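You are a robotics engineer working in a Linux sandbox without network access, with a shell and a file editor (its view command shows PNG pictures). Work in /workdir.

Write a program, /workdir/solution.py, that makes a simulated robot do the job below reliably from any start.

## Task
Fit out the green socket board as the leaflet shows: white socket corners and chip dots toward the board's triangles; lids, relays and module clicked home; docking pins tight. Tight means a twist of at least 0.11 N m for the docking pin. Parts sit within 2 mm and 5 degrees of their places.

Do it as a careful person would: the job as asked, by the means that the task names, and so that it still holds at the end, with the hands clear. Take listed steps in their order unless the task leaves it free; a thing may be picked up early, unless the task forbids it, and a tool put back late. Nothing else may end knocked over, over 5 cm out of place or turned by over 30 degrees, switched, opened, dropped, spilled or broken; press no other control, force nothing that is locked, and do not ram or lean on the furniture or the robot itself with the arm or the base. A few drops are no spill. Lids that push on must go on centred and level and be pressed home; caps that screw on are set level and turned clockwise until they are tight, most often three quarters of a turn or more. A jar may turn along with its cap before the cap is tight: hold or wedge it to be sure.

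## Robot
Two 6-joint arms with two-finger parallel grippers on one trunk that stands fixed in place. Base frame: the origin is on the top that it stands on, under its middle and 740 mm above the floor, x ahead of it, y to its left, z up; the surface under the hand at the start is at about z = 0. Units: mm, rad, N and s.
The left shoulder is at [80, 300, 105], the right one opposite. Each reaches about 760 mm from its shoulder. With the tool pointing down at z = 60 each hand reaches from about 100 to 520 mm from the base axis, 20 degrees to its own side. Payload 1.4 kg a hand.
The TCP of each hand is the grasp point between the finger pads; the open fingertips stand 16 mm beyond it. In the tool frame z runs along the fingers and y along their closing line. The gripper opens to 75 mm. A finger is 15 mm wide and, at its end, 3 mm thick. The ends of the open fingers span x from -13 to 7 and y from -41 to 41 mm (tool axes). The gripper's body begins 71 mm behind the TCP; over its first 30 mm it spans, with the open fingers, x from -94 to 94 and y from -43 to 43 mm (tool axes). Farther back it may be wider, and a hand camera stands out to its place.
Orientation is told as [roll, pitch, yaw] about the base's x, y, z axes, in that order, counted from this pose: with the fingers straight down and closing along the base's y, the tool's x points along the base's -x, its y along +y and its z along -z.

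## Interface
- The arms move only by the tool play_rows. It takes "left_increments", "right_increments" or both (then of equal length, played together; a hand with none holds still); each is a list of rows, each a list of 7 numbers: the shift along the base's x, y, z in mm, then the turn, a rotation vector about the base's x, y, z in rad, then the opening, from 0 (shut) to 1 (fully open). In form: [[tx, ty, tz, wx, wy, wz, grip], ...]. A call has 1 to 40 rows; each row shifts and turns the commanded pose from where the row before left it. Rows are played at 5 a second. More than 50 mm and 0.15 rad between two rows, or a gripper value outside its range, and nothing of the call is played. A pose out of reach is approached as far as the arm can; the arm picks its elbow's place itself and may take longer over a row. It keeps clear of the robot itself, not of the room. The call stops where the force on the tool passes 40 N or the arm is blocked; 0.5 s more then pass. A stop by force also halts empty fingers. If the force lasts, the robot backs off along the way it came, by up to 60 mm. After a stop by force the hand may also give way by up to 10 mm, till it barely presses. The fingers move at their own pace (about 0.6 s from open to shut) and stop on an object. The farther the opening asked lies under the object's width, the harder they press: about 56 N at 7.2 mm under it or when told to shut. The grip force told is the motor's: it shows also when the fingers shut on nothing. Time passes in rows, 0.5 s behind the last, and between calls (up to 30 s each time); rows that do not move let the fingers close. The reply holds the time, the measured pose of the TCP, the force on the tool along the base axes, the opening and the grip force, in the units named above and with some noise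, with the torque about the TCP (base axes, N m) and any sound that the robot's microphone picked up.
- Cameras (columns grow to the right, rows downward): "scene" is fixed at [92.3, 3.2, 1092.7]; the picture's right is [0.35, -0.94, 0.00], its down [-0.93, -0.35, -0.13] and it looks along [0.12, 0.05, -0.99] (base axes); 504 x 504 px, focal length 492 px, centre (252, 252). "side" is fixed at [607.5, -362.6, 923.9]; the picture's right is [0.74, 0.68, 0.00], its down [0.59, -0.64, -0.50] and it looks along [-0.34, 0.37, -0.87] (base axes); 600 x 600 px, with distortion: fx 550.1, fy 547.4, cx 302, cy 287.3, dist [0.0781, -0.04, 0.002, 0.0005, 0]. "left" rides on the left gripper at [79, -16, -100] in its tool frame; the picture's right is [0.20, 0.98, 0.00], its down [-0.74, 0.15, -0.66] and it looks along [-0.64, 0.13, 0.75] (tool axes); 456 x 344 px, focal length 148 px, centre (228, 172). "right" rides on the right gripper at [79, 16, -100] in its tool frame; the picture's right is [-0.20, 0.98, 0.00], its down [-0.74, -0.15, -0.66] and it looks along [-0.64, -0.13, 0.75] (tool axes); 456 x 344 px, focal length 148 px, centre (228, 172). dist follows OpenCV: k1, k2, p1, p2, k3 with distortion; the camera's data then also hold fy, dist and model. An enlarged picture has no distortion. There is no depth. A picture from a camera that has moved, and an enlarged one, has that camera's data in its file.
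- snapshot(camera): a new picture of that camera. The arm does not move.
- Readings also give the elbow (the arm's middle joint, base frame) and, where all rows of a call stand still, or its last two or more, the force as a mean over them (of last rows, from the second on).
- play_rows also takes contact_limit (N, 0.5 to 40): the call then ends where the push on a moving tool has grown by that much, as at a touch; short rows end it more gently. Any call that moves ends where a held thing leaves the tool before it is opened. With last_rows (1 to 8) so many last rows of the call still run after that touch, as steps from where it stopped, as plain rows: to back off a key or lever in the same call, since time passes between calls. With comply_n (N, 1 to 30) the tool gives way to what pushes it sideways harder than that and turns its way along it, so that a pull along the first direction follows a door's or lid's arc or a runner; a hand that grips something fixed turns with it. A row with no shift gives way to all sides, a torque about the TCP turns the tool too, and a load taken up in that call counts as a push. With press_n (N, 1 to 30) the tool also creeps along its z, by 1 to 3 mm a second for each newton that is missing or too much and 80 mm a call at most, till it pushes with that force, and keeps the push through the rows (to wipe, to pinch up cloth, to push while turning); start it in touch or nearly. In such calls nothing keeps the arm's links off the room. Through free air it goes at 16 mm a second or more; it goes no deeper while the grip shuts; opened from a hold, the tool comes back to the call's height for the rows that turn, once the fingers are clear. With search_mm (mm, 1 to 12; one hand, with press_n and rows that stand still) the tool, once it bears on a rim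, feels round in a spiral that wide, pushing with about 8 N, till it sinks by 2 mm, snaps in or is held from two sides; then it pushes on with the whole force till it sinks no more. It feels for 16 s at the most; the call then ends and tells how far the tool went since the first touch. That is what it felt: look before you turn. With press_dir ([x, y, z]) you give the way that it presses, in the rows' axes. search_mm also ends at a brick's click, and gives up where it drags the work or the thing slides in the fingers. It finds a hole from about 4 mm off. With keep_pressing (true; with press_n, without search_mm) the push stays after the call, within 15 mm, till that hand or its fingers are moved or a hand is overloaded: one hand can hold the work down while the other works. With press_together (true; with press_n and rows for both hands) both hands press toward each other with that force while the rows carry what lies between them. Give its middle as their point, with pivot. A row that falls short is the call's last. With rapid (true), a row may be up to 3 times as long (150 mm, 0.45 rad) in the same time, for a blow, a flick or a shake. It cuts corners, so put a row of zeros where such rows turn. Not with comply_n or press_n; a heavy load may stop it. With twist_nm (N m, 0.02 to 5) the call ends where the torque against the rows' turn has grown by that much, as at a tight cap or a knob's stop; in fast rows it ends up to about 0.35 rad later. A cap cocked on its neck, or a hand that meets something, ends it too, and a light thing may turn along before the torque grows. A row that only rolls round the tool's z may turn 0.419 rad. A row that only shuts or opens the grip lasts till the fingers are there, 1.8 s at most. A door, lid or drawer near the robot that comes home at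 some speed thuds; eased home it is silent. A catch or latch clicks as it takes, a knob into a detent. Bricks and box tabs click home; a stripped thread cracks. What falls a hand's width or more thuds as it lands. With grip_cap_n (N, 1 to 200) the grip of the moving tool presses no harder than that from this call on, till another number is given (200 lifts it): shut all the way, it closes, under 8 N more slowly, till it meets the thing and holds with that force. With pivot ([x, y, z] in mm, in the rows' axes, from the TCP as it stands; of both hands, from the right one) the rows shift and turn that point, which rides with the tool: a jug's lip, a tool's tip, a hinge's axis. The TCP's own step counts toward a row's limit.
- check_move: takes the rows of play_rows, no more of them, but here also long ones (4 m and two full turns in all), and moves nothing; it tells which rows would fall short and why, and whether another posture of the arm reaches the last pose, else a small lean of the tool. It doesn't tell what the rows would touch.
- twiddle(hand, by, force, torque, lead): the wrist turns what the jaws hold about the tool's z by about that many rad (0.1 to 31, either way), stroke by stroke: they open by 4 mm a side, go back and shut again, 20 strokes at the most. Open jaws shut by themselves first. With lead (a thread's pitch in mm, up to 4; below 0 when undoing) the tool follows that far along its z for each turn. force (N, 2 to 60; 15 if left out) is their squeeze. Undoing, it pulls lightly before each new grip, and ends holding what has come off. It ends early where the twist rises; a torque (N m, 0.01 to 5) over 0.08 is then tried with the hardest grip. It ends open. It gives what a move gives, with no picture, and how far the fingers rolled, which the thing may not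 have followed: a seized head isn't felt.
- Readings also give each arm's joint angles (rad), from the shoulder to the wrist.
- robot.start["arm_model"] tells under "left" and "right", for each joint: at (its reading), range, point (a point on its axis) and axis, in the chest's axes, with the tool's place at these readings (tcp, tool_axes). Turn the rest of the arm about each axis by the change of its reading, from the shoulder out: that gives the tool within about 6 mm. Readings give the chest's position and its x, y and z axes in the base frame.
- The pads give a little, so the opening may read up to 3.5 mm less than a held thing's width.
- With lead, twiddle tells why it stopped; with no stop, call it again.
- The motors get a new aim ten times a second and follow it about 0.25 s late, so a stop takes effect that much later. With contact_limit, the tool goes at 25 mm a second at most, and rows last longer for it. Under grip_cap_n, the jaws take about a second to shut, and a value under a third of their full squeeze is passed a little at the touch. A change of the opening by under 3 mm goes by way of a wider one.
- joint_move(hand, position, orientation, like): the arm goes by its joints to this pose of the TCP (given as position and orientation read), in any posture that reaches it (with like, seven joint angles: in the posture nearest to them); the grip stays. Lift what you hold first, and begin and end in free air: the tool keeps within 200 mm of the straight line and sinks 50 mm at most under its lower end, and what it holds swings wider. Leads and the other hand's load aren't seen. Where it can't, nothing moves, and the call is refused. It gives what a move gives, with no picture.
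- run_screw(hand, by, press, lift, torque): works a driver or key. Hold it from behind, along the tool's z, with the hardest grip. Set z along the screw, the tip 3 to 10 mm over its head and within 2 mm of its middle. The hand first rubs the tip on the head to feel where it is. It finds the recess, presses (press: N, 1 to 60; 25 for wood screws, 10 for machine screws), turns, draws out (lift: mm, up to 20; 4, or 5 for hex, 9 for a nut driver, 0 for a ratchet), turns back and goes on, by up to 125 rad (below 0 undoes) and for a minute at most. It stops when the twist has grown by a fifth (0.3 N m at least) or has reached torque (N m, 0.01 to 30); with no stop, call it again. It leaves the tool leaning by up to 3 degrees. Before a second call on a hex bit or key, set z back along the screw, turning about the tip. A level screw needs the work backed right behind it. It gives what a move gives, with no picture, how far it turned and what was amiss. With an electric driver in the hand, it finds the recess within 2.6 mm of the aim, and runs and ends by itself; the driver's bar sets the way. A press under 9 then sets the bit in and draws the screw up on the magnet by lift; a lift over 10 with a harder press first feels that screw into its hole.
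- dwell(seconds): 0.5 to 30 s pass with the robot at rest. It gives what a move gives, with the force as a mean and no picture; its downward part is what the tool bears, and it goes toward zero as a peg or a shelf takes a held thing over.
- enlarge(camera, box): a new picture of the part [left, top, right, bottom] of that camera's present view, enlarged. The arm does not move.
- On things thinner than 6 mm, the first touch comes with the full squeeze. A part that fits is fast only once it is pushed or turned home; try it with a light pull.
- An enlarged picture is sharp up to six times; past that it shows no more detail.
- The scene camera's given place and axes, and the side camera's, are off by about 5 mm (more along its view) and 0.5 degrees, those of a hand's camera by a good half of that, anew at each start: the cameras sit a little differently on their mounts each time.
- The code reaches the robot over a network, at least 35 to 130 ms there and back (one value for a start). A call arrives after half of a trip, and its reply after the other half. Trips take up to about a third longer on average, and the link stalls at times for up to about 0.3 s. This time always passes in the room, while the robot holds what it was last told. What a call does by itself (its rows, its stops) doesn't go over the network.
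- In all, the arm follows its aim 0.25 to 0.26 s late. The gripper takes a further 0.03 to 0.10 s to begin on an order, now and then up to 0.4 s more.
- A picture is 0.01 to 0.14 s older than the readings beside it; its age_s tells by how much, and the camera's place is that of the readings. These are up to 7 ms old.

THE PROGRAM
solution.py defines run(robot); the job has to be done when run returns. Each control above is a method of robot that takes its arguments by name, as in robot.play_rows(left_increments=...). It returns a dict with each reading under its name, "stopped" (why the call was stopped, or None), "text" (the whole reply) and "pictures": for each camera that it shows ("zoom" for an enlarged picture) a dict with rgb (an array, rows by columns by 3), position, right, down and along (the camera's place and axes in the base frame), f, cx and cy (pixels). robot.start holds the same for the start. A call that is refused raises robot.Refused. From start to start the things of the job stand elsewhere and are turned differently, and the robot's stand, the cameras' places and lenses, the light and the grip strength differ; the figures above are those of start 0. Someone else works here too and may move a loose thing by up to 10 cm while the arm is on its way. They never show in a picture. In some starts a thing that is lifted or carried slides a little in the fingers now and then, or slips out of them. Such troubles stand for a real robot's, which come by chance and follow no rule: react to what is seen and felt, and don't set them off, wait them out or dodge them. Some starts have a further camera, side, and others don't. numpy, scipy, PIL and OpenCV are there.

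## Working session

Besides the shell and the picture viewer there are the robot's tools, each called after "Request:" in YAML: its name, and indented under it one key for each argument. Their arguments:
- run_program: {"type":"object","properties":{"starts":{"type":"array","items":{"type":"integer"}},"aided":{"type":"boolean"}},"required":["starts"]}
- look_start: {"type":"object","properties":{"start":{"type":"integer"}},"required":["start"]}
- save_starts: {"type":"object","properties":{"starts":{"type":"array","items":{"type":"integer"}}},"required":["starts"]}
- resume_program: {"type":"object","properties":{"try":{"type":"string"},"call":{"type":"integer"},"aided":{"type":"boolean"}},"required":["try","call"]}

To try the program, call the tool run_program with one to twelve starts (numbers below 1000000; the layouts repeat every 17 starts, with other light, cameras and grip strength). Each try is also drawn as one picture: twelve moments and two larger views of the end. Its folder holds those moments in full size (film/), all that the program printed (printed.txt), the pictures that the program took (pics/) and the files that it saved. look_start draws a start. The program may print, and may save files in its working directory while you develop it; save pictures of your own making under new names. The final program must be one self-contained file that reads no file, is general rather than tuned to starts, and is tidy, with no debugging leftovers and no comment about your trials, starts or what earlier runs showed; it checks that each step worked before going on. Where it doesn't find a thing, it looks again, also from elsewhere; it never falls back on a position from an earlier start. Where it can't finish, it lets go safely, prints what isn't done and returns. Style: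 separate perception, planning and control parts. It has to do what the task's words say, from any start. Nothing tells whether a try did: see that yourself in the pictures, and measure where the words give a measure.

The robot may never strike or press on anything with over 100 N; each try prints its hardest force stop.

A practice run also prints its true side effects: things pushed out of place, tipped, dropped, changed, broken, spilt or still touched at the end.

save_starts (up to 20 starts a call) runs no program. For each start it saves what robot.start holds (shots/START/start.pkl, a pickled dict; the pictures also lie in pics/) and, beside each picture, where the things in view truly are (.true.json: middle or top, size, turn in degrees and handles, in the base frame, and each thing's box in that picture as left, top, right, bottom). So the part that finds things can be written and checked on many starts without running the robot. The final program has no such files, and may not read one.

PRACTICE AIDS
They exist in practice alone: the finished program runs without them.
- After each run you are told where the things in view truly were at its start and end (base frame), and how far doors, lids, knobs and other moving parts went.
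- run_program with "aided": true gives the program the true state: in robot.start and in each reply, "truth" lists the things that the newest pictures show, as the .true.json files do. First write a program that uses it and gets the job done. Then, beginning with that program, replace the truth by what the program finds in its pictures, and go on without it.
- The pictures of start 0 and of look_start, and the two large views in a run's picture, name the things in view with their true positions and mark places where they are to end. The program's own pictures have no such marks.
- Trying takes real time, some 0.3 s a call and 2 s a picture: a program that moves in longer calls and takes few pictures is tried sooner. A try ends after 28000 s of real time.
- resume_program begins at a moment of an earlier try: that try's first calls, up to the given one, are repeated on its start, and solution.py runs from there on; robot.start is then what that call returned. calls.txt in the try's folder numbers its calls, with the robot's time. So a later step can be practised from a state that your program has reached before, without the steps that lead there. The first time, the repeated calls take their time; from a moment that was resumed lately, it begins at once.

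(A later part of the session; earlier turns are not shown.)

```bash
cd /workdir && cat src/60_clearance.py src/62_routes.py src/64_grasps.py
```

```text
# ======================================================================
# Planning: keeping the hand, its load and the arm clear of things
# ======================================================================

TIP = 16.0
FINGER_LEVELS = [(TIP, -6, 6, 0, 3), (2, -20, 6.5, 0, 5.3), (-19, -40, 7, 0, 9.5), (-33, -60, 7, 0, 16),
                 (-42, -94, 7, 0, 24), (-57, -94, 7, 0, 32)]


class Hand:
    """The room that a gripper takes at one opening: points in its tool frame, each with a distance to keep."""

    def __init__(self, side, opening):
        camera_y = -16 if side == "left" else 16
        rails = 112 + max(0, opening - 35)
        self.solids = finger_solids(opening, FINGER_LEVELS) + [box(100, rails, -80, -57, -40)]
        points = np.concatenate([surface_points(solid, 4 if solid.corners[:, 2].min() > 0 else 11) for solid in self.solids])
        points = np.unique(points.round(2), axis=0)
        balls = np.array([(-44, 0, -z, 42) for z in (100, 130, 160)] + [(84, camera_y, -106, 24)]
                         + [(x, camera_y / 2, -128 + x / 4, 14) for x in (0, 20, 40, 60)], float)
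        self.solids += [octagon(76, -175, -80, -44), box(36, 36, -124, -88, 84, camera_y), box(80, 24, -138, -105, 30, camera_y / 2)]
        self.points = np.concatenate([points, balls[:, :3]])
        self.margins = np.concatenate([0.5 + 0.06 * (TIP - points[:, 2]), balls[:, 3]])

    @cached_property
    def clutter(self):
        return Clutter((solid, np.eye(4), 0.0) for solid in self.solids)


@lru_cache(maxsize=None)
def _hand(side, opening):
    return Hand(side, opening)


def hand_at(side, opening):
    return _hand(side, round(opening))


def arm_balls(points):
    """Balls, as middles and radii, that cover the upper arm, the forearm and the wrist."""
    _, shoulder, elbow, wrist, side, _ = points
    middles = np.concatenate([np.linspace(shoulder, elbow, 6), np.linspace(elbow, wrist, 6)[1:], [side]])
    return middles, np.full(len(middles), 48.0)


class Clutter:
    """Convex bodies on the table, each given as a solid, its pose and how far to grow it."""

    def __init__(self, bodies):
        self.bodies = list(bodies)
        count = max([len(solid.planes) for solid, _, _ in self.bodies], default=1)
        self.planes = np.zeros((len(self.bodies), count, 4), np.float32)
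        self.low, self.high = np.zeros((2, len(self.bodies), 3))
        for number, (solid, frame, grow) in enumerate(self.bodies):
            planes = solid.planes @ inverse(frame) - [0, 0, 0, grow]
            self.planes[number] = planes[np.arange(count) % len(planes)]
            corners = transform(frame, solid.corners)
            self.low[number], self.high[number] = corners.min(0) - grow, corners.max(0) + grow

    def room(self, points, margins, enough=20.0):
        """The least distance of the points from any body, less their margins; `enough` at the most."""
        reach = (np.broadcast_to(margins, len(points)) + enough)[:, None]
        above, below = points + reach, points - reach
        bodies = np.flatnonzero(((self.low < above.max(0)) & (self.high > below.min(0))).all(1))
        if not len(bodies):
            return enough
        near = ((self.low[bodies, None] < above) & (self.high[bodies, None] > below)).all(2)
        body, point = np.nonzero(near)
        if not len(body):
            return enough
        planes = self.planes[bodies[body]]
        distance = (np.einsum("nkj,nj->nk", planes[..., :3], points[point]) + planes[..., 3]).max(1)
        return min(enough, (distance - reach[point, 0]).min() + enough)


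def arm_bodies(model, joints, opening):
    """An arm that stands still, as bodies for the other one to keep clear of."""
    tool, points, _ = model.actual.chain(joints)
    bodies = [(solid, tool, 8.0) for solid in hand_at(model.side, opening).solids]
    for start, end in zip(points[1:4], points[2:5]):
        axes = Rotation.align_vectors([end - start], [EZ])[0].as_matrix()
        bodies.append((octagon(90, -40, np.linalg.norm(end - start) + 40), pose(start, axes), 5.0))
    return bodies


class Mover:
    """One arm among the things on the table, with its fingers at some opening and perhaps a load."""

    JOINT_MARGIN = 0.07

    def __init__(self, model, clutter, opening, load=None, tips_on_table=False):
        self.arm, self.clutter = model.actual, clutter
        self.hand = hand_at(model.side, opening)
        self.points, self.margins = self.hand.points, self.hand.margins
        if load is not None:
            self.points, self.margins = np.concatenate([self.points, load]), np.append(self.margins, np.full(len(load), 0.5))
        self.off_table = self.points[:, 2] < (-4 if tips_on_table else np.inf)

    def reaches(self, tool):
        return self.arm.margin(tool) > self.JOINT_MARGIN

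    def room(self, joints, enough):
        """How far the hand, its load and the arm stay from touching anything; `enough` at the most."""
        tool, axes, _ = self.arm.chain(joints)
        points = transform(tool, self.points)
        middles, radii = arm_balls(axes)
        own = np.linalg.norm(points[::4, None] - middles[:6], axis=2) - radii[:6] - self.margins[::4, None] / 2
        return min(self.clutter.room(points, self.margins, enough), self.clutter.room(middles[4:], radii[4:], enough),
                   (points[:, 2] - self.margins)[self.off_table].min(), own.min())

    def fits(self, tool, room=0.0):
        return self.reaches(tool) and self.room(self.arm.solve(tool), room + 1) >= room

    def leaned(self, tool, pivot=None, room=None):
        """The pose, leaned about a point toward or away from the arm's base as little as it takes; else None."""
        pivot = tool[:3, 3] if pivot is None else pivot
        axis = np.cross(unit(np.append(pivot[:2] - self.arm.base, 0)), EZ)
        for lean in sorted(range(-45, 61, 3), key=abs):
            result = pose(pivot) @ turn(axis, lean * DEG) @ pose(-pivot) @ tool
            if self.reaches(result) if room is None else self.fits(result, room):
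                return result
        return None

    def _lifted(self, joints, height, radius):
        tool = self.arm.chain(joints)[0]
        offset = tool[:2, 3] - self.arm.base
        position = self.arm.base + unit(offset) * np.clip(np.linalg.norm(offset), *radius)
        result = self.leaned(pose([*position, max(height, tool[2, 3])], tool[:3, :3]))
        return joints if result is None else self.arm.solve(result)

    def _slack(self, route, worst):
        """The least room along a route beyond what is wanted, which is little at its ends; gives up below `worst`."""
        steps = np.array([route[0]] + joint_steps(self.arm, route, 14.0, 0.1))
        way = np.append(0, np.cumsum(np.abs(np.diff(steps, axis=0) * [350, 350, 300, 200, 170, 100]).max(1)))
        wanted = np.minimum(np.minimum(way, way[-1] - way) * 0.2 - 1.5, 12.0)
        slack = 0.0
        for joints, room in zip(steps[1:-1], wanted[1:-1]):
            slack = min(slack, self.room(joints, max(room, 0) + 1) - room)
            if slack < worst:
                break
        return slack

    def route(self, start, goal):
        """Joint waypoints from joint angles to a tool pose: straight, or over and round what is in the way."""
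        end = self.arm.solve(goal)
        best, most = None, -10.0
        ways = [(0, (0, 999))] + [(height, radius) for radius in ((0, 999), (190, 400), (230, 300))
                                  for height in (75, 105, 140, 200)]
        for height, radius in ways:
            route = [start, self._lifted(start, height, (0, 999)), self._lifted(start, height, radius),
                     self._lifted(end, height, radius), self._lifted(end, height, (0, 999)), end]
            slack = self._slack(route, most)
            if slack > most:
                best, most = route, slack
            if slack >= 0:
                break
        return best


def joint_steps(arm, route, shift, spin):
    """Joint angles along a route, so close together that the tool's steps stay under these sizes."""
    steps = []
    for start, end in zip(route, route[1:]):
        if np.abs(end - start).max() < 1e-4:
            continue
        tools = [arm.chain(joints)[0] for joints in np.linspace(start, end, 5)]
        longest = np.max([gap(a, b) for a, b in zip(tools, tools[1:])], axis=0)
        steps += list(np.linspace(start, end, math.ceil(4.3 * (longest / [shift, spin]).max()) + 1)[1:])
    return steps or [route[-1]]


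# ======================================================================
# Planning: ways to hold a part, and to reach it where it lies or goes
# ======================================================================

FINGER_OUTLINE = np.array([(-6, TIP), (6, TIP), (7, -19), (-40, -19), (-20, 2)], float)


@dataclass(eq=False)
class Grasp:
    tool: np.ndarray    # the tool's pose in the part's frame
    width: float
    cost: float = 0.0

    def lowest(self, up):
        """How far down the fingers reach, along a direction in the part's frame."""
        return (transform(self.tool, np.insert(FINGER_OUTLINE, 1, 0, axis=1)) @ up).min()


def grip_cost(kind, faces, tool):
    """The cost of a grasp by how much of the faces its pads cover, and how centrally; None if too little."""
    spots = np.zeros((9, 9, 3))
    shares = (np.arange(9) + 0.5) / 9
    spots[..., 1 - faces.axis], spots[..., 2] = np.meshgrid((shares - 0.5) * faces.length, faces.bottom + shares * (faces.top - faces.bottom))
    x, y, z = transform(inverse(tool), kind.points).T
    if ((np.abs(y) > faces.width / 2 + 1) & (z < TIP + 2) & (x < 8) & (x > z - TIP - 8)).any():
        return None
    x, _, z = transform(inverse(tool), spots.reshape(-1, 3)).T
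    covered = (z < TIP) & (z > -10) & (x < 6) & (x > np.maximum(-12, z - TIP - 5))
    if covered.sum() < 3:
        return None
    patch = spots.reshape(-1, 3)[covered]
    height = np.ptp(z[covered]) + (faces.top - faces.bottom) / 9
    if height < min(5.5, faces.top - faces.bottom - 1.5):
        return None
    return 8 / height + 0.12 * abs(patch[:, 1 - faces.axis].mean())


@lru_cache(maxsize=None)
def grasps_of(kind, up=(0, 0, 1)):
    """Grasps, best first, of a part that rests with this axis of its own up."""
    grasps = []
    for number, faces in enumerate(kind.faces):
        if up[faces.axis]:
            continue
        upright = up[2] > 0
        floor = kind.floor if upright else 1.5 - kind.resting(np.array(up))[2, 3]
        rise = np.array(up, float)
        closing = np.eye(3)[faces.axis]
        across, half = np.cross(EZ, closing), (faces.top - faces.bottom) / 2
        for flip, lean in itertools.product((1, -1), np.arange(-48, 49, 8) * DEG):
            approach = rotation(closing * lean) @ -rise
            axes = np.column_stack([np.cross(flip * closing, approach), flip * closing, approach])
            for offset, shallower in itertools.product((0, -4, 4) if kind.sides else (0,), (0, 4, 8) if kind.sides else (0,)):
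                aim = EZ * (faces.bottom + half) + axes[:, 0] * (offset + (0 if kind is PIN and upright else 2))
                reach = min(10.0, half * abs(approach[2]) + faces.length / 2 * abs(approach @ across) + 5)
                grasp = Grasp(pose(aim + approach * (reach - TIP), axes), faces.width)
                grasp.tool = shifted(grasp.tool, -approach * (max(0, floor - grasp.lowest(rise)) / math.cos(lean) + shallower))
                cost = grip_cost(kind, faces, grasp.tool)
                if cost is not None:
                    grasp.cost = cost + 3 * lean * lean + 0.5 * abs(lean) + 0.3 * number * bool(kind.sides) + 0.03 * abs(offset)
                    grasps.append(grasp)
    return sorted(grasps, key=lambda grasp: grasp.cost)


def alike(kind, place):
    """The poses that the part cannot be told from, with the same axis up."""
    poses = [place @ turn(EZ, 2 * math.pi * k / kind.turns) for k in range(kind.turns)]
    return [other for other in poses if other[2, :3] @ place[2, :3] > 0.99]


@dataclass
class Access:
    """How a hand comes to a part's place and leaves it."""
    place: np.ndarray   # the part's pose there
    tool: np.ndarray    # the tool's pose there,
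    lifted: np.ndarray  # straight above it,
    clear: np.ndarray   # and where the fingertips are well over the part
    opening: float
    cost: float


def access(model, clutter, kind, place, grasp, lift):
    """The access to a part's pose with a grasp, which starts by `lift` mm straight up; None if there is none."""
    tool = place @ grasp.tool
    margin = model.actual.margin(tool)
    if margin < Mover.JOINT_MARGIN:
        return None
    lifted = shifted(tool, EZ * lift)
    height = transform(place, kind.points)[:, 2].max() + 16 - grasp.lowest(place[2, :3]) - place[2, 3]
    inward = unit(np.append(model.base - tool[:2, 3], 0))
    inward -= tool[:3, 1] * (inward @ tool[:3, 1])
    for gap_cost, finger_gap in ((0, 6.5), (0.6, 4.0), (2.0, 2.2)):
        mover = Mover(model, clutter, grasp.width + 2 * finger_gap, tips_on_table=True)
        room = mover.room(model.actual.solve(tool), 3.0)
        if room < 0 or not mover.fits(lifted):
            continue
        for way in (EZ, -tool[:3, 2], EZ + inward * 0.7):
            clear = shifted(lifted, way / way[2] * max(height - lift, 12))
            if mover.fits(clear) and mover.fits(between(lifted, clear, 0.5)):
                cost = gap_cost + (3 - room) / 4 + max(0, 0.25 - margin) * 3
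                return Access(place, tool, lifted, clear, grasp.width + 2 * finger_gap, cost)
    return None


def best_access(model, clutter, kind, place, grasp, lift):
    """The cheapest access to any of the poses that look like this one."""
    poses = sorted(alike(kind, place), key=lambda other: -model.actual.margin(other @ grasp.tool))
    best = None
    for other in poses:
        found = access(model, clutter, kind, other, grasp, lift)
        if found is not None and (best is None or found.cost < best.cost):
            best = found
        if best is not None and best.cost < 0.8:
            break
    return best
```

```bash
cd /workdir && cat src/66_planner.py src/70_arm.py src/72_hands.py
```

```text
# ======================================================================
# Planning: how a part gets to its seat
# ======================================================================

PICK_LIFT, HOVER, BACK_OFF = 8.0, 3.5, 38.0
HANDOVER_GAP = 4.0
STAGING_COST, HANDOVER_COST = 6.0, 8.0


def backed(tool, distance):
    return shifted(tool, -tool[:3, 2] * distance)


def hands_room(side, grasp, other_side, other):
    """The least room between two hands on one part, while either opens and draws back from it."""
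    if grasp.tool[:3, 2] @ other.tool[:3, 2] > math.cos(55 * DEG):
        return -1.0
    room = 3.0
    for (side_a, a), (side_b, b) in itertools.permutations([(side, grasp), (other_side, other)]):
        still, moving = hand_at(side_a, a.width), hand_at(side_b, b.width + 2 * HANDOVER_GAP)
        for distance in (0, 12, BACK_OFF):
            relative = inverse(a.tool) @ backed(b.tool, distance)
            room = min(room, still.clutter.room(transform(relative, moving.points), moving.margins + 1, 3),
                       moving.clutter.room(transform(inverse(relative), still.points), still.margins + 1, 3))
            if room < 0:
                return room
    return room


@dataclass
class Handover:
    place: np.ndarray   # the part's pose in the air
    grasp: Grasp        # the taking hand's grasp
    cost: float


@dataclass
class Pick:
    side: str
    grasp: Grasp
    access: Access
    cost: float


class Planner:
    """Ways for one part to one seat: straight there, by a free spot on the table, or from hand to hand."""

    def __init__(self, bench, models, part, seat):
        self.bench, self.part, self.seat, self.kind = bench, part, seat, part.kind
        self.models = {model.side: model for model in models}
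        self.clutter = Clutter(bench.bodies(without=[part]))
        self.goal = bench.board @ seat.place
        self._mountings = {}

    @staticmethod
    def other(side):
        return "left" if side == "right" else "right"

    def mounting(self, side, grasp):
        """The access to the seat with a grasp, or None."""
        if (side, grasp) not in self._mountings:
            suits = grasp.tool[2, 2] < -math.cos(6 * DEG if self.kind is PIN else 55 * DEG)
            self._mountings[side, grasp] = suits and best_access(
                self.models[side], self.clutter, self.kind, self.goal, grasp, self.kind.plug + HOVER) or None
        return self._mountings[side, grasp]

    def picking(self, side, grasp, place):
        return best_access(self.models[side], self.clutter, self.kind, place, grasp, PICK_LIFT)

    def _cheapest(self, grasps, find, count):
        """The cheapest few of (cost, side, grasp, access) that `find` allows."""
        found = []
        for grasp in grasps:
            if len(found) >= count and grasp.cost > found[count - 1][0]:
                break
            for side in self.models:
                way = find(side, grasp)
                if way is not None:
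                    found.append((grasp.cost + way.cost, side, grasp, way))
            found.sort(key=lambda option: option[0])
        return found[:count]

    def _mountable(self, side, count):
        return self._cheapest(grasps_of(self.kind), lambda s, grasp: self.mounting(s, grasp) if s == side else None, count)

    def _pickable(self, side, count):
        return self._cheapest(grasps_of(self.kind, nearest_axis(self.part.pose[2, :3])),
                              lambda s, grasp: self.picking(s, grasp, self.part.pose) if s == side else None, count)

    def straight(self):
        """The best pick from which the same hand can mount the part, or None."""
        def both(side, grasp):
            mounting = self.mounting(side, grasp)
            picking = mounting and self.picking(side, grasp, self.part.pose)
            return picking and replace(picking, cost=picking.cost + mounting.cost)

        options = self._cheapest(grasps_of(self.kind), both, 1) if self.part.upright else []
        return next((Pick(side, grasp, way, cost) for cost, side, grasp, way in options), None)

    def pick(self):
        """The best pick from which the part can get to its seat in any way, or None."""
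        best = self.straight()
        options = sorted((option for side in self.models for option in self._pickable(side, 40)), key=lambda option: option[0])
        for cost, side, grasp, way in options:
            if best is not None and best.cost < cost + STAGING_COST + 3:
                break
            onward = self.onward(side, grasp)
            if onward is not None and (best is None or cost + onward.cost < best.cost):
                best = Pick(side, grasp, way, cost + onward.cost)
        return best

    def onward(self, side, grasp):
        """What a hand that cannot mount its part should do: the Access to a free spot, a Handover, or None."""
        ways = [self.staging, self.handover] if self.kind is not PIN else [self.handover, self.staging]
        for way in ways + [self.double_handover]:
            found = way(side, grasp)
            if found is not None:
                return found
        return None

    @cached_property
    def _spots(self):
        """Free spots on the table, those between the arms first."""
        grid = np.array(list(itertools.product(range(110, 480, 15), range(-330, 331, 15))), float)
        ring = circle(2 * self.kind.radius + 14, count=12)
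        rooms = np.array([self.clutter.room(at_height(np.vstack([ring, ring / 2, [0, 0]]) + spot, 4), 0, 22) for spot in grid])
        order = np.argsort(np.linalg.norm(grid - [215, 0], axis=1) - 5 * rooms)
        spots = []
        for spot in grid[order][rooms[order] > 0]:
            if all(np.linalg.norm(spot - other) > 28 for other in spots):
                spots.append(spot)
        return spots[:30]

    def staging(self, side, grasp):
        """The access to a spot where the part can stand and be taken anew for its seat, or None."""
        if self.kind is MODULE or grasp.lowest(EZ) < self.kind.floor - 3 or grasp.tool[2, 2] > -0.6:
            return None
        mountable = sorted((option for s in self.models for option in self._mountable(s, 4)), key=lambda option: option[0])
        best = None
        for number, spot in enumerate(self._spots):
            for yaw in np.arange(0, 2 * math.pi / self.kind.turns - 1e-3, 30 * DEG):
                place = flat_pose(*spot, 0, yaw)
                down = self.picking(side, grasp, place)
                for cost, taker, other, _ in mountable if down else ():
                    cost += STAGING_COST + down.cost + 0.1 * number
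                    up = (best is None or cost < best.cost) and self.picking(taker, other, place)
                    if up and (best is None or cost + up.cost < best.cost):
                        best = replace(down, cost=cost + up.cost)
            if best is not None and best.cost < mountable[0][0] + STAGING_COST + 1.0 + 0.2 * number:
                break
        return best

    def _variants(self, grasp):
        """The same grasp on the part turned to look alike."""
        steps = range(0, self.kind.turns, 6 if self.kind is PIN else 1)
        return [replace(grasp, tool=turn(EZ, 2 * math.pi * k / self.kind.turns) @ grasp.tool) for k in steps]

    def _best_handover(self, side, grasp, takings):
        """The cheapest handover to one of these (cost, grasp) of the other hand."""
        options = [(cost + (3 - room) * 0.6, variant) for cost, taking in takings for variant in self._variants(taking)
                   for room in [hands_room(side, grasp, self.other(side), variant)] if room >= 0]
        for cost, taking in sorted(options, key=lambda option: option[0])[:6]:
            place = self._meeting(side, grasp, taking)
            if place is not None:
                return Handover(place, taking, cost + HANDOVER_COST)
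        return None

    def handover(self, side, grasp):
        """A handover to a grasp with which the other hand can mount the part, or None."""
        return self._best_handover(side, grasp, [(cost, taking) for cost, _, taking, _ in self._mountable(self.other(side), 40)])

    def double_handover(self, side, grasp):
        """A handover to a grasp from which this hand can take the part back and mount it, or None."""
        if not self._mountable(side, 1):
            return None
        takings = []
        for taking in sorted((g for up in self.kind.sides[:2] for g in grasps_of(self.kind, nearest_axis(up))), key=lambda g: g.cost)[:150]:
            if any(hands_room(side, grasp, self.other(side), variant) >= 0 for variant in self._variants(taking)):
                back = self.handover(self.other(side), taking)
                takings += [(taking.cost + back.cost, taking)] if back else []
            if len(takings) >= 3:
                break
        return self._best_handover(side, grasp, takings)

    def _meeting(self, side, grasp, taking):
        """A pose in the air between the arms at which both can hold the part, or None."""
        hands = [(self.models[side], grasp), (self.models[self.other(side)], taking)]
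        down = unit(grasp.tool[:3, 2] + taking.tool[:3, 2])
        across = unit(grasp.tool[:3, 2] - taking.tool[:3, 2]) * (-1 if side == "left" else 1)
        level = np.array([np.cross(across, -down), across, -down])
        options = []
        for x, swing, lean, bank in itertools.product((220, 280), (0, -30, 30, -60, 60), (0, 25, 50), (0, -25, 25)):
            axes = rotation(EZ * swing * DEG) @ rotation(-EY * lean * DEG) @ rotation(EX * bank * DEG) @ level
            place = pose(np.array([x, 0, 135]) - axes @ self.kind.middle, axes)
            margin = 0.45
            for model, hold in hands:
                margin = min(margin, model.actual.margin(place @ hold.tool)) if margin > 0.15 else margin
            if margin > 0.15:
                options.append((abs(swing) / 200 + lean / 200 + abs(bank) / 100 - 3 * margin, place))
        for _, place in sorted(options, key=lambda option: option[0])[:8]:
            if all(Mover(model, self.clutter, hold.width + 2 * HANDOVER_GAP).fits(backed(place @ hold.tool, distance), 10)
                   for model, hold in hands for distance in (0, BACK_OFF)):
                return place
        return None


# ======================================================================
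# Control: one arm
# ======================================================================

FULL_OPENING = 75.0
TRAVEL_STEP = 42.0, 0.135


class Setback(Exception):
    """A step did not work out; the job looks again and goes on."""


class Link:
    """The robot's controls, with the newest readings kept at hand."""

    def __init__(self, robot):
        self.robot, self.readings = robot, robot.start

    def call(self, control, **arguments):
        try:
            reply = getattr(self.robot, control)(**arguments)
        except self.robot.Refused as refusal:
            raise Setback(f"{control} was refused: {refusal}") from refusal
        if "left_position" in reply:
            self.readings = reply
        return reply

    def enlarge(self, camera, box):
        return self.call("enlarge", camera=camera, box=[float(edge) for edge in box])["pictures"]["zoom"]


class Arm:
    """Moves and senses one hand. All poses here are true ones: the arm's model turns them into readings."""

    def __init__(self, link, side):
        self.link, self.side = link, side
        self.model = ArmModel(link.robot.start, side)
        self.opening = FULL_OPENING     # as last ordered
        self.part = None                # what it holds,
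        self.hold = None                # and that part's pose in the tool's frame

    def reading(self, name):
        return self.link.readings[f"{self.side}_{name}"]

    @property
    def joints(self):
        joints = self.model.nominal.solve(tool_reading(self.link.readings, self.side))
        return np.array(self.reading("joint angles"))[Kinematics.MOVING] if joints is None else joints

    @property
    def pose(self):
        return self.model.actual.chain(self.joints)[0]

    @property
    def width(self):
        return self.reading("width")

    @property
    def still_row(self):
        return [0.0] * 6 + [self.opening / FULL_OPENING]

    def rows(self, steps):
        tools = [self.model.nominal.chain(joints)[0] for joints in [self.joints, *steps]]
        return [[*map(float, np.concatenate(difference(a, b))), self.opening / FULL_OPENING] for a, b in zip(tools, tools[1:])]

    def play(self, rows, **options):
        for first in range(0, len(rows), 40):
            reply = self.link.call("play_rows", **{f"{self.side}_increments": rows[first:first + 40]}, **options)
            if reply["stopped"]:
                break
        return reply

    def follow(self, route):
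        reply = self.play(self.rows(joint_steps(self.model.nominal, route, *TRAVEL_STEP)))
        if reply["stopped"]:
            raise Setback(f"the {self.side} arm was stopped on its way: {reply['stopped']}")

    def line(self, goal, step=12.0, **options):
        """Move straight to a pose, by `step` mm a row."""
        start = self.pose
        distance, angle = gap(start, goal)
        count = max(1, math.ceil(distance / step), math.ceil(angle / 0.06))
        steps = [self.model.actual.solve(between(start, goal, (k + 1) / count)) for k in range(count)]
        if any(joints is None for joints in steps):
            raise Setback(f"the {self.side} arm cannot reach")
        return self.play(self.rows(steps), **options)

    def settle(self, goal, within=0.8, tries=3):
        """Correct for the give of the joints until the hand stands at a pose."""
        for _ in range(tries):
            distance, angle = gap(self.pose, goal)
            if distance < within and angle < within * DEG:
                break
            self.line(goal)

    def stand(self, rows=1, **options):
        return self.play([self.still_row] * rows, **options)

    def set_opening(self, opening, **options):
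        self.opening = float(np.clip(opening, 0, FULL_OPENING))
        return self.stand(**options)

    def row_direction(self, direction):
        """A true direction in the axes that rows are given in."""
        ahead = self.model.actual.solve(shifted(self.pose, direction))
        return [float(x) for x in unit(self.rows([ahead])[0][:3])]

    def look(self, middle, radius):
        """An enlarged picture from the hand's camera of a ball, with the camera's pose."""
        camera, wide = self.pose @ self.model.mount, self.model.wide
        local = transform(inverse(camera), middle)
        size = np.array([wide.width, wide.height])
        half = size / 2 * np.clip(2 * radius * wide.focal[0] / max(local[2], 1) / wide.height, 1 / 6, 1)
        centre = np.clip(wide.project(local) + 0.5, half, size - half)
        return View(self.link.enlarge(self.side, [*(centre - half), *(centre + half)])), camera

    def fingers(self, grow=1.0):
        """The fingers, as a screen for fits."""
        return finger_shape(round(self.width * 2) / 2), self.pose, grow


# ======================================================================
# Control: both arms over the bench
# ======================================================================

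class Hands:
    """Moves either arm through free air, clear of the things on the bench and of the other arm."""

    OUTWARD, INWARD = 28 * DEG, -38 * DEG

    def __init__(self, link, bench):
        self.link, self.bench = link, bench
        self.arms = {side: Arm(link, side) for side in ("left", "right")}

    def other(self, arm):
        return self.arms[Planner.other(arm.side)]

    def mover(self, arm, bodies=None):
        other = self.other(arm)
        bodies = self.bench.bodies() if bodies is None else bodies
        load = None if arm.part is None else transform(arm.hold, arm.part.kind.points)
        opening = max(arm.opening, arm.width)
        return Mover(arm.model, Clutter(bodies + arm_bodies(other.model, other.joints, other.width)), opening, load)

    def travel(self, arm, goal, bodies=None):
        route = self.mover(arm, bodies).route(arm.joints, goal)
        if route is None:
            raise Setback(f"the {arm.side} arm finds no free way")
        arm.follow(route)

    @staticmethod
    def rest_pose(arm, heading):
        heading *= 1 if arm.side == "left" else -1
        position = arm.model.base + 205 * np.array([math.cos(heading), math.sin(heading)])
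        return pose([*position, 140], rotation(EZ * heading) @ TOOL_DOWN)

    def park(self, arm, heading=OUTWARD):
        goal = self.rest_pose(arm, heading)
        distance, angle = gap(arm.pose, goal)
        if distance > 30 or angle > 0.2:
            self.travel(arm, goal)

    def swing(self, heading):
        """Swing both hands, high over the table, to one heading."""
        rows = {side: arm.rows(joint_steps(arm.model.nominal, [arm.joints, arm.model.actual.solve(self.rest_pose(arm, heading))],
                                           *TRAVEL_STEP)) for side, arm in self.arms.items()}
        count = max(map(len, rows.values()))
        reply = self.link.call("play_rows", **{f"{side}_increments": rows[side] + [arm.still_row] * (count - len(rows[side]))
                                               for side, arm in self.arms.items()})
        if reply["stopped"]:
            raise Setback(f"the arms were stopped on their way: {reply['stopped']}")


class Calibration:
    """Finds how an arm truly stands, from its camera's views of its own fingers and of the board."""

    VIEWS = [(0, 22, 0, 290), (-75, 0, 0, 230), (-40, 30, -25, 260), (0, -10, 0, 230), (40, 30, 25, 260), (75, 0, 0, 230)]

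    def __init__(self, hands, arm):
        self.hands, self.arm, self.model, self.board = hands, arm, arm.model, hands.bench.board
        self.middle = transform(self.board, EZ * PCB_TOP)
        self.bodies = [(box(900, 400, 0, 500, 0, 370), self.board, 0.0), (box(2000, 2000, 0, 55), np.eye(4), 0.0),
                       (octagon(110, 0, 1200), np.eye(4), 0.0)]

    def sight_fingers(self):
        arm = self.arm
        view, camera = arm.look(transform(arm.pose, [-10, 0, -5]), 52)
        fit = search_shape(arm.fingers()[0], arm.pose, spread(3, 0.3 * DEG), view, camera, 8)
        if fit.support > 0.3:
            self.model.finger_sight = transform(inverse(camera) @ fit.pose, PAD)
            self.model.calibrate()

    def viewpoint(self, roll, tilt, bank, distance):
        heading = math.atan2(*(self.middle[:2] - self.model.base)[::-1])
        axes = Rotation.from_euler("ZYX", [heading, -tilt * DEG, bank * DEG]).as_matrix() @ rotation(EZ * roll * DEG) @ TOOL_DOWN
        sight = unit(self.model.mount[:3, 2] + EZ * 1.1) * distance + self.model.mount[:3, 3]
        return self.hands.mover(self.arm, self.bodies).leaned(pose(self.middle - axes @ sight, axes), self.middle, room=12)

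    def sight_board(self):
        rough = not self.model.board_sights
        view, camera = self.arm.look(self.middle, 135 if rough else 100)
        yaws = np.array([-7, -3.5, 0, 3.5, 7] if rough else [-3, 0, 3]) * DEG
        fit = search_shape(BOARD_SHAPE, self.board, spread(20, 5 * DEG), view, camera, 60 if rough else 25,
                           [self.arm.fingers()], yaws, 3 if rough else 2)
        if fit.support > 0.4:
            self.model.board_sights.append((self.arm.joints, inverse(camera) @ fit.pose, self.board))
            self.model.calibrate()

    def run(self):
        self.sight_fingers()
        for view in self.VIEWS:
            goal = self.viewpoint(*view)
            if goal is not None:
                self.hands.travel(self.arm, goal, self.bodies)
                self.arm.stand()
                self.sight_board()
        self.hands.travel(self.arm, self.hands.rest_pose(self.arm, Hands.OUTWARD), self.bodies)
```

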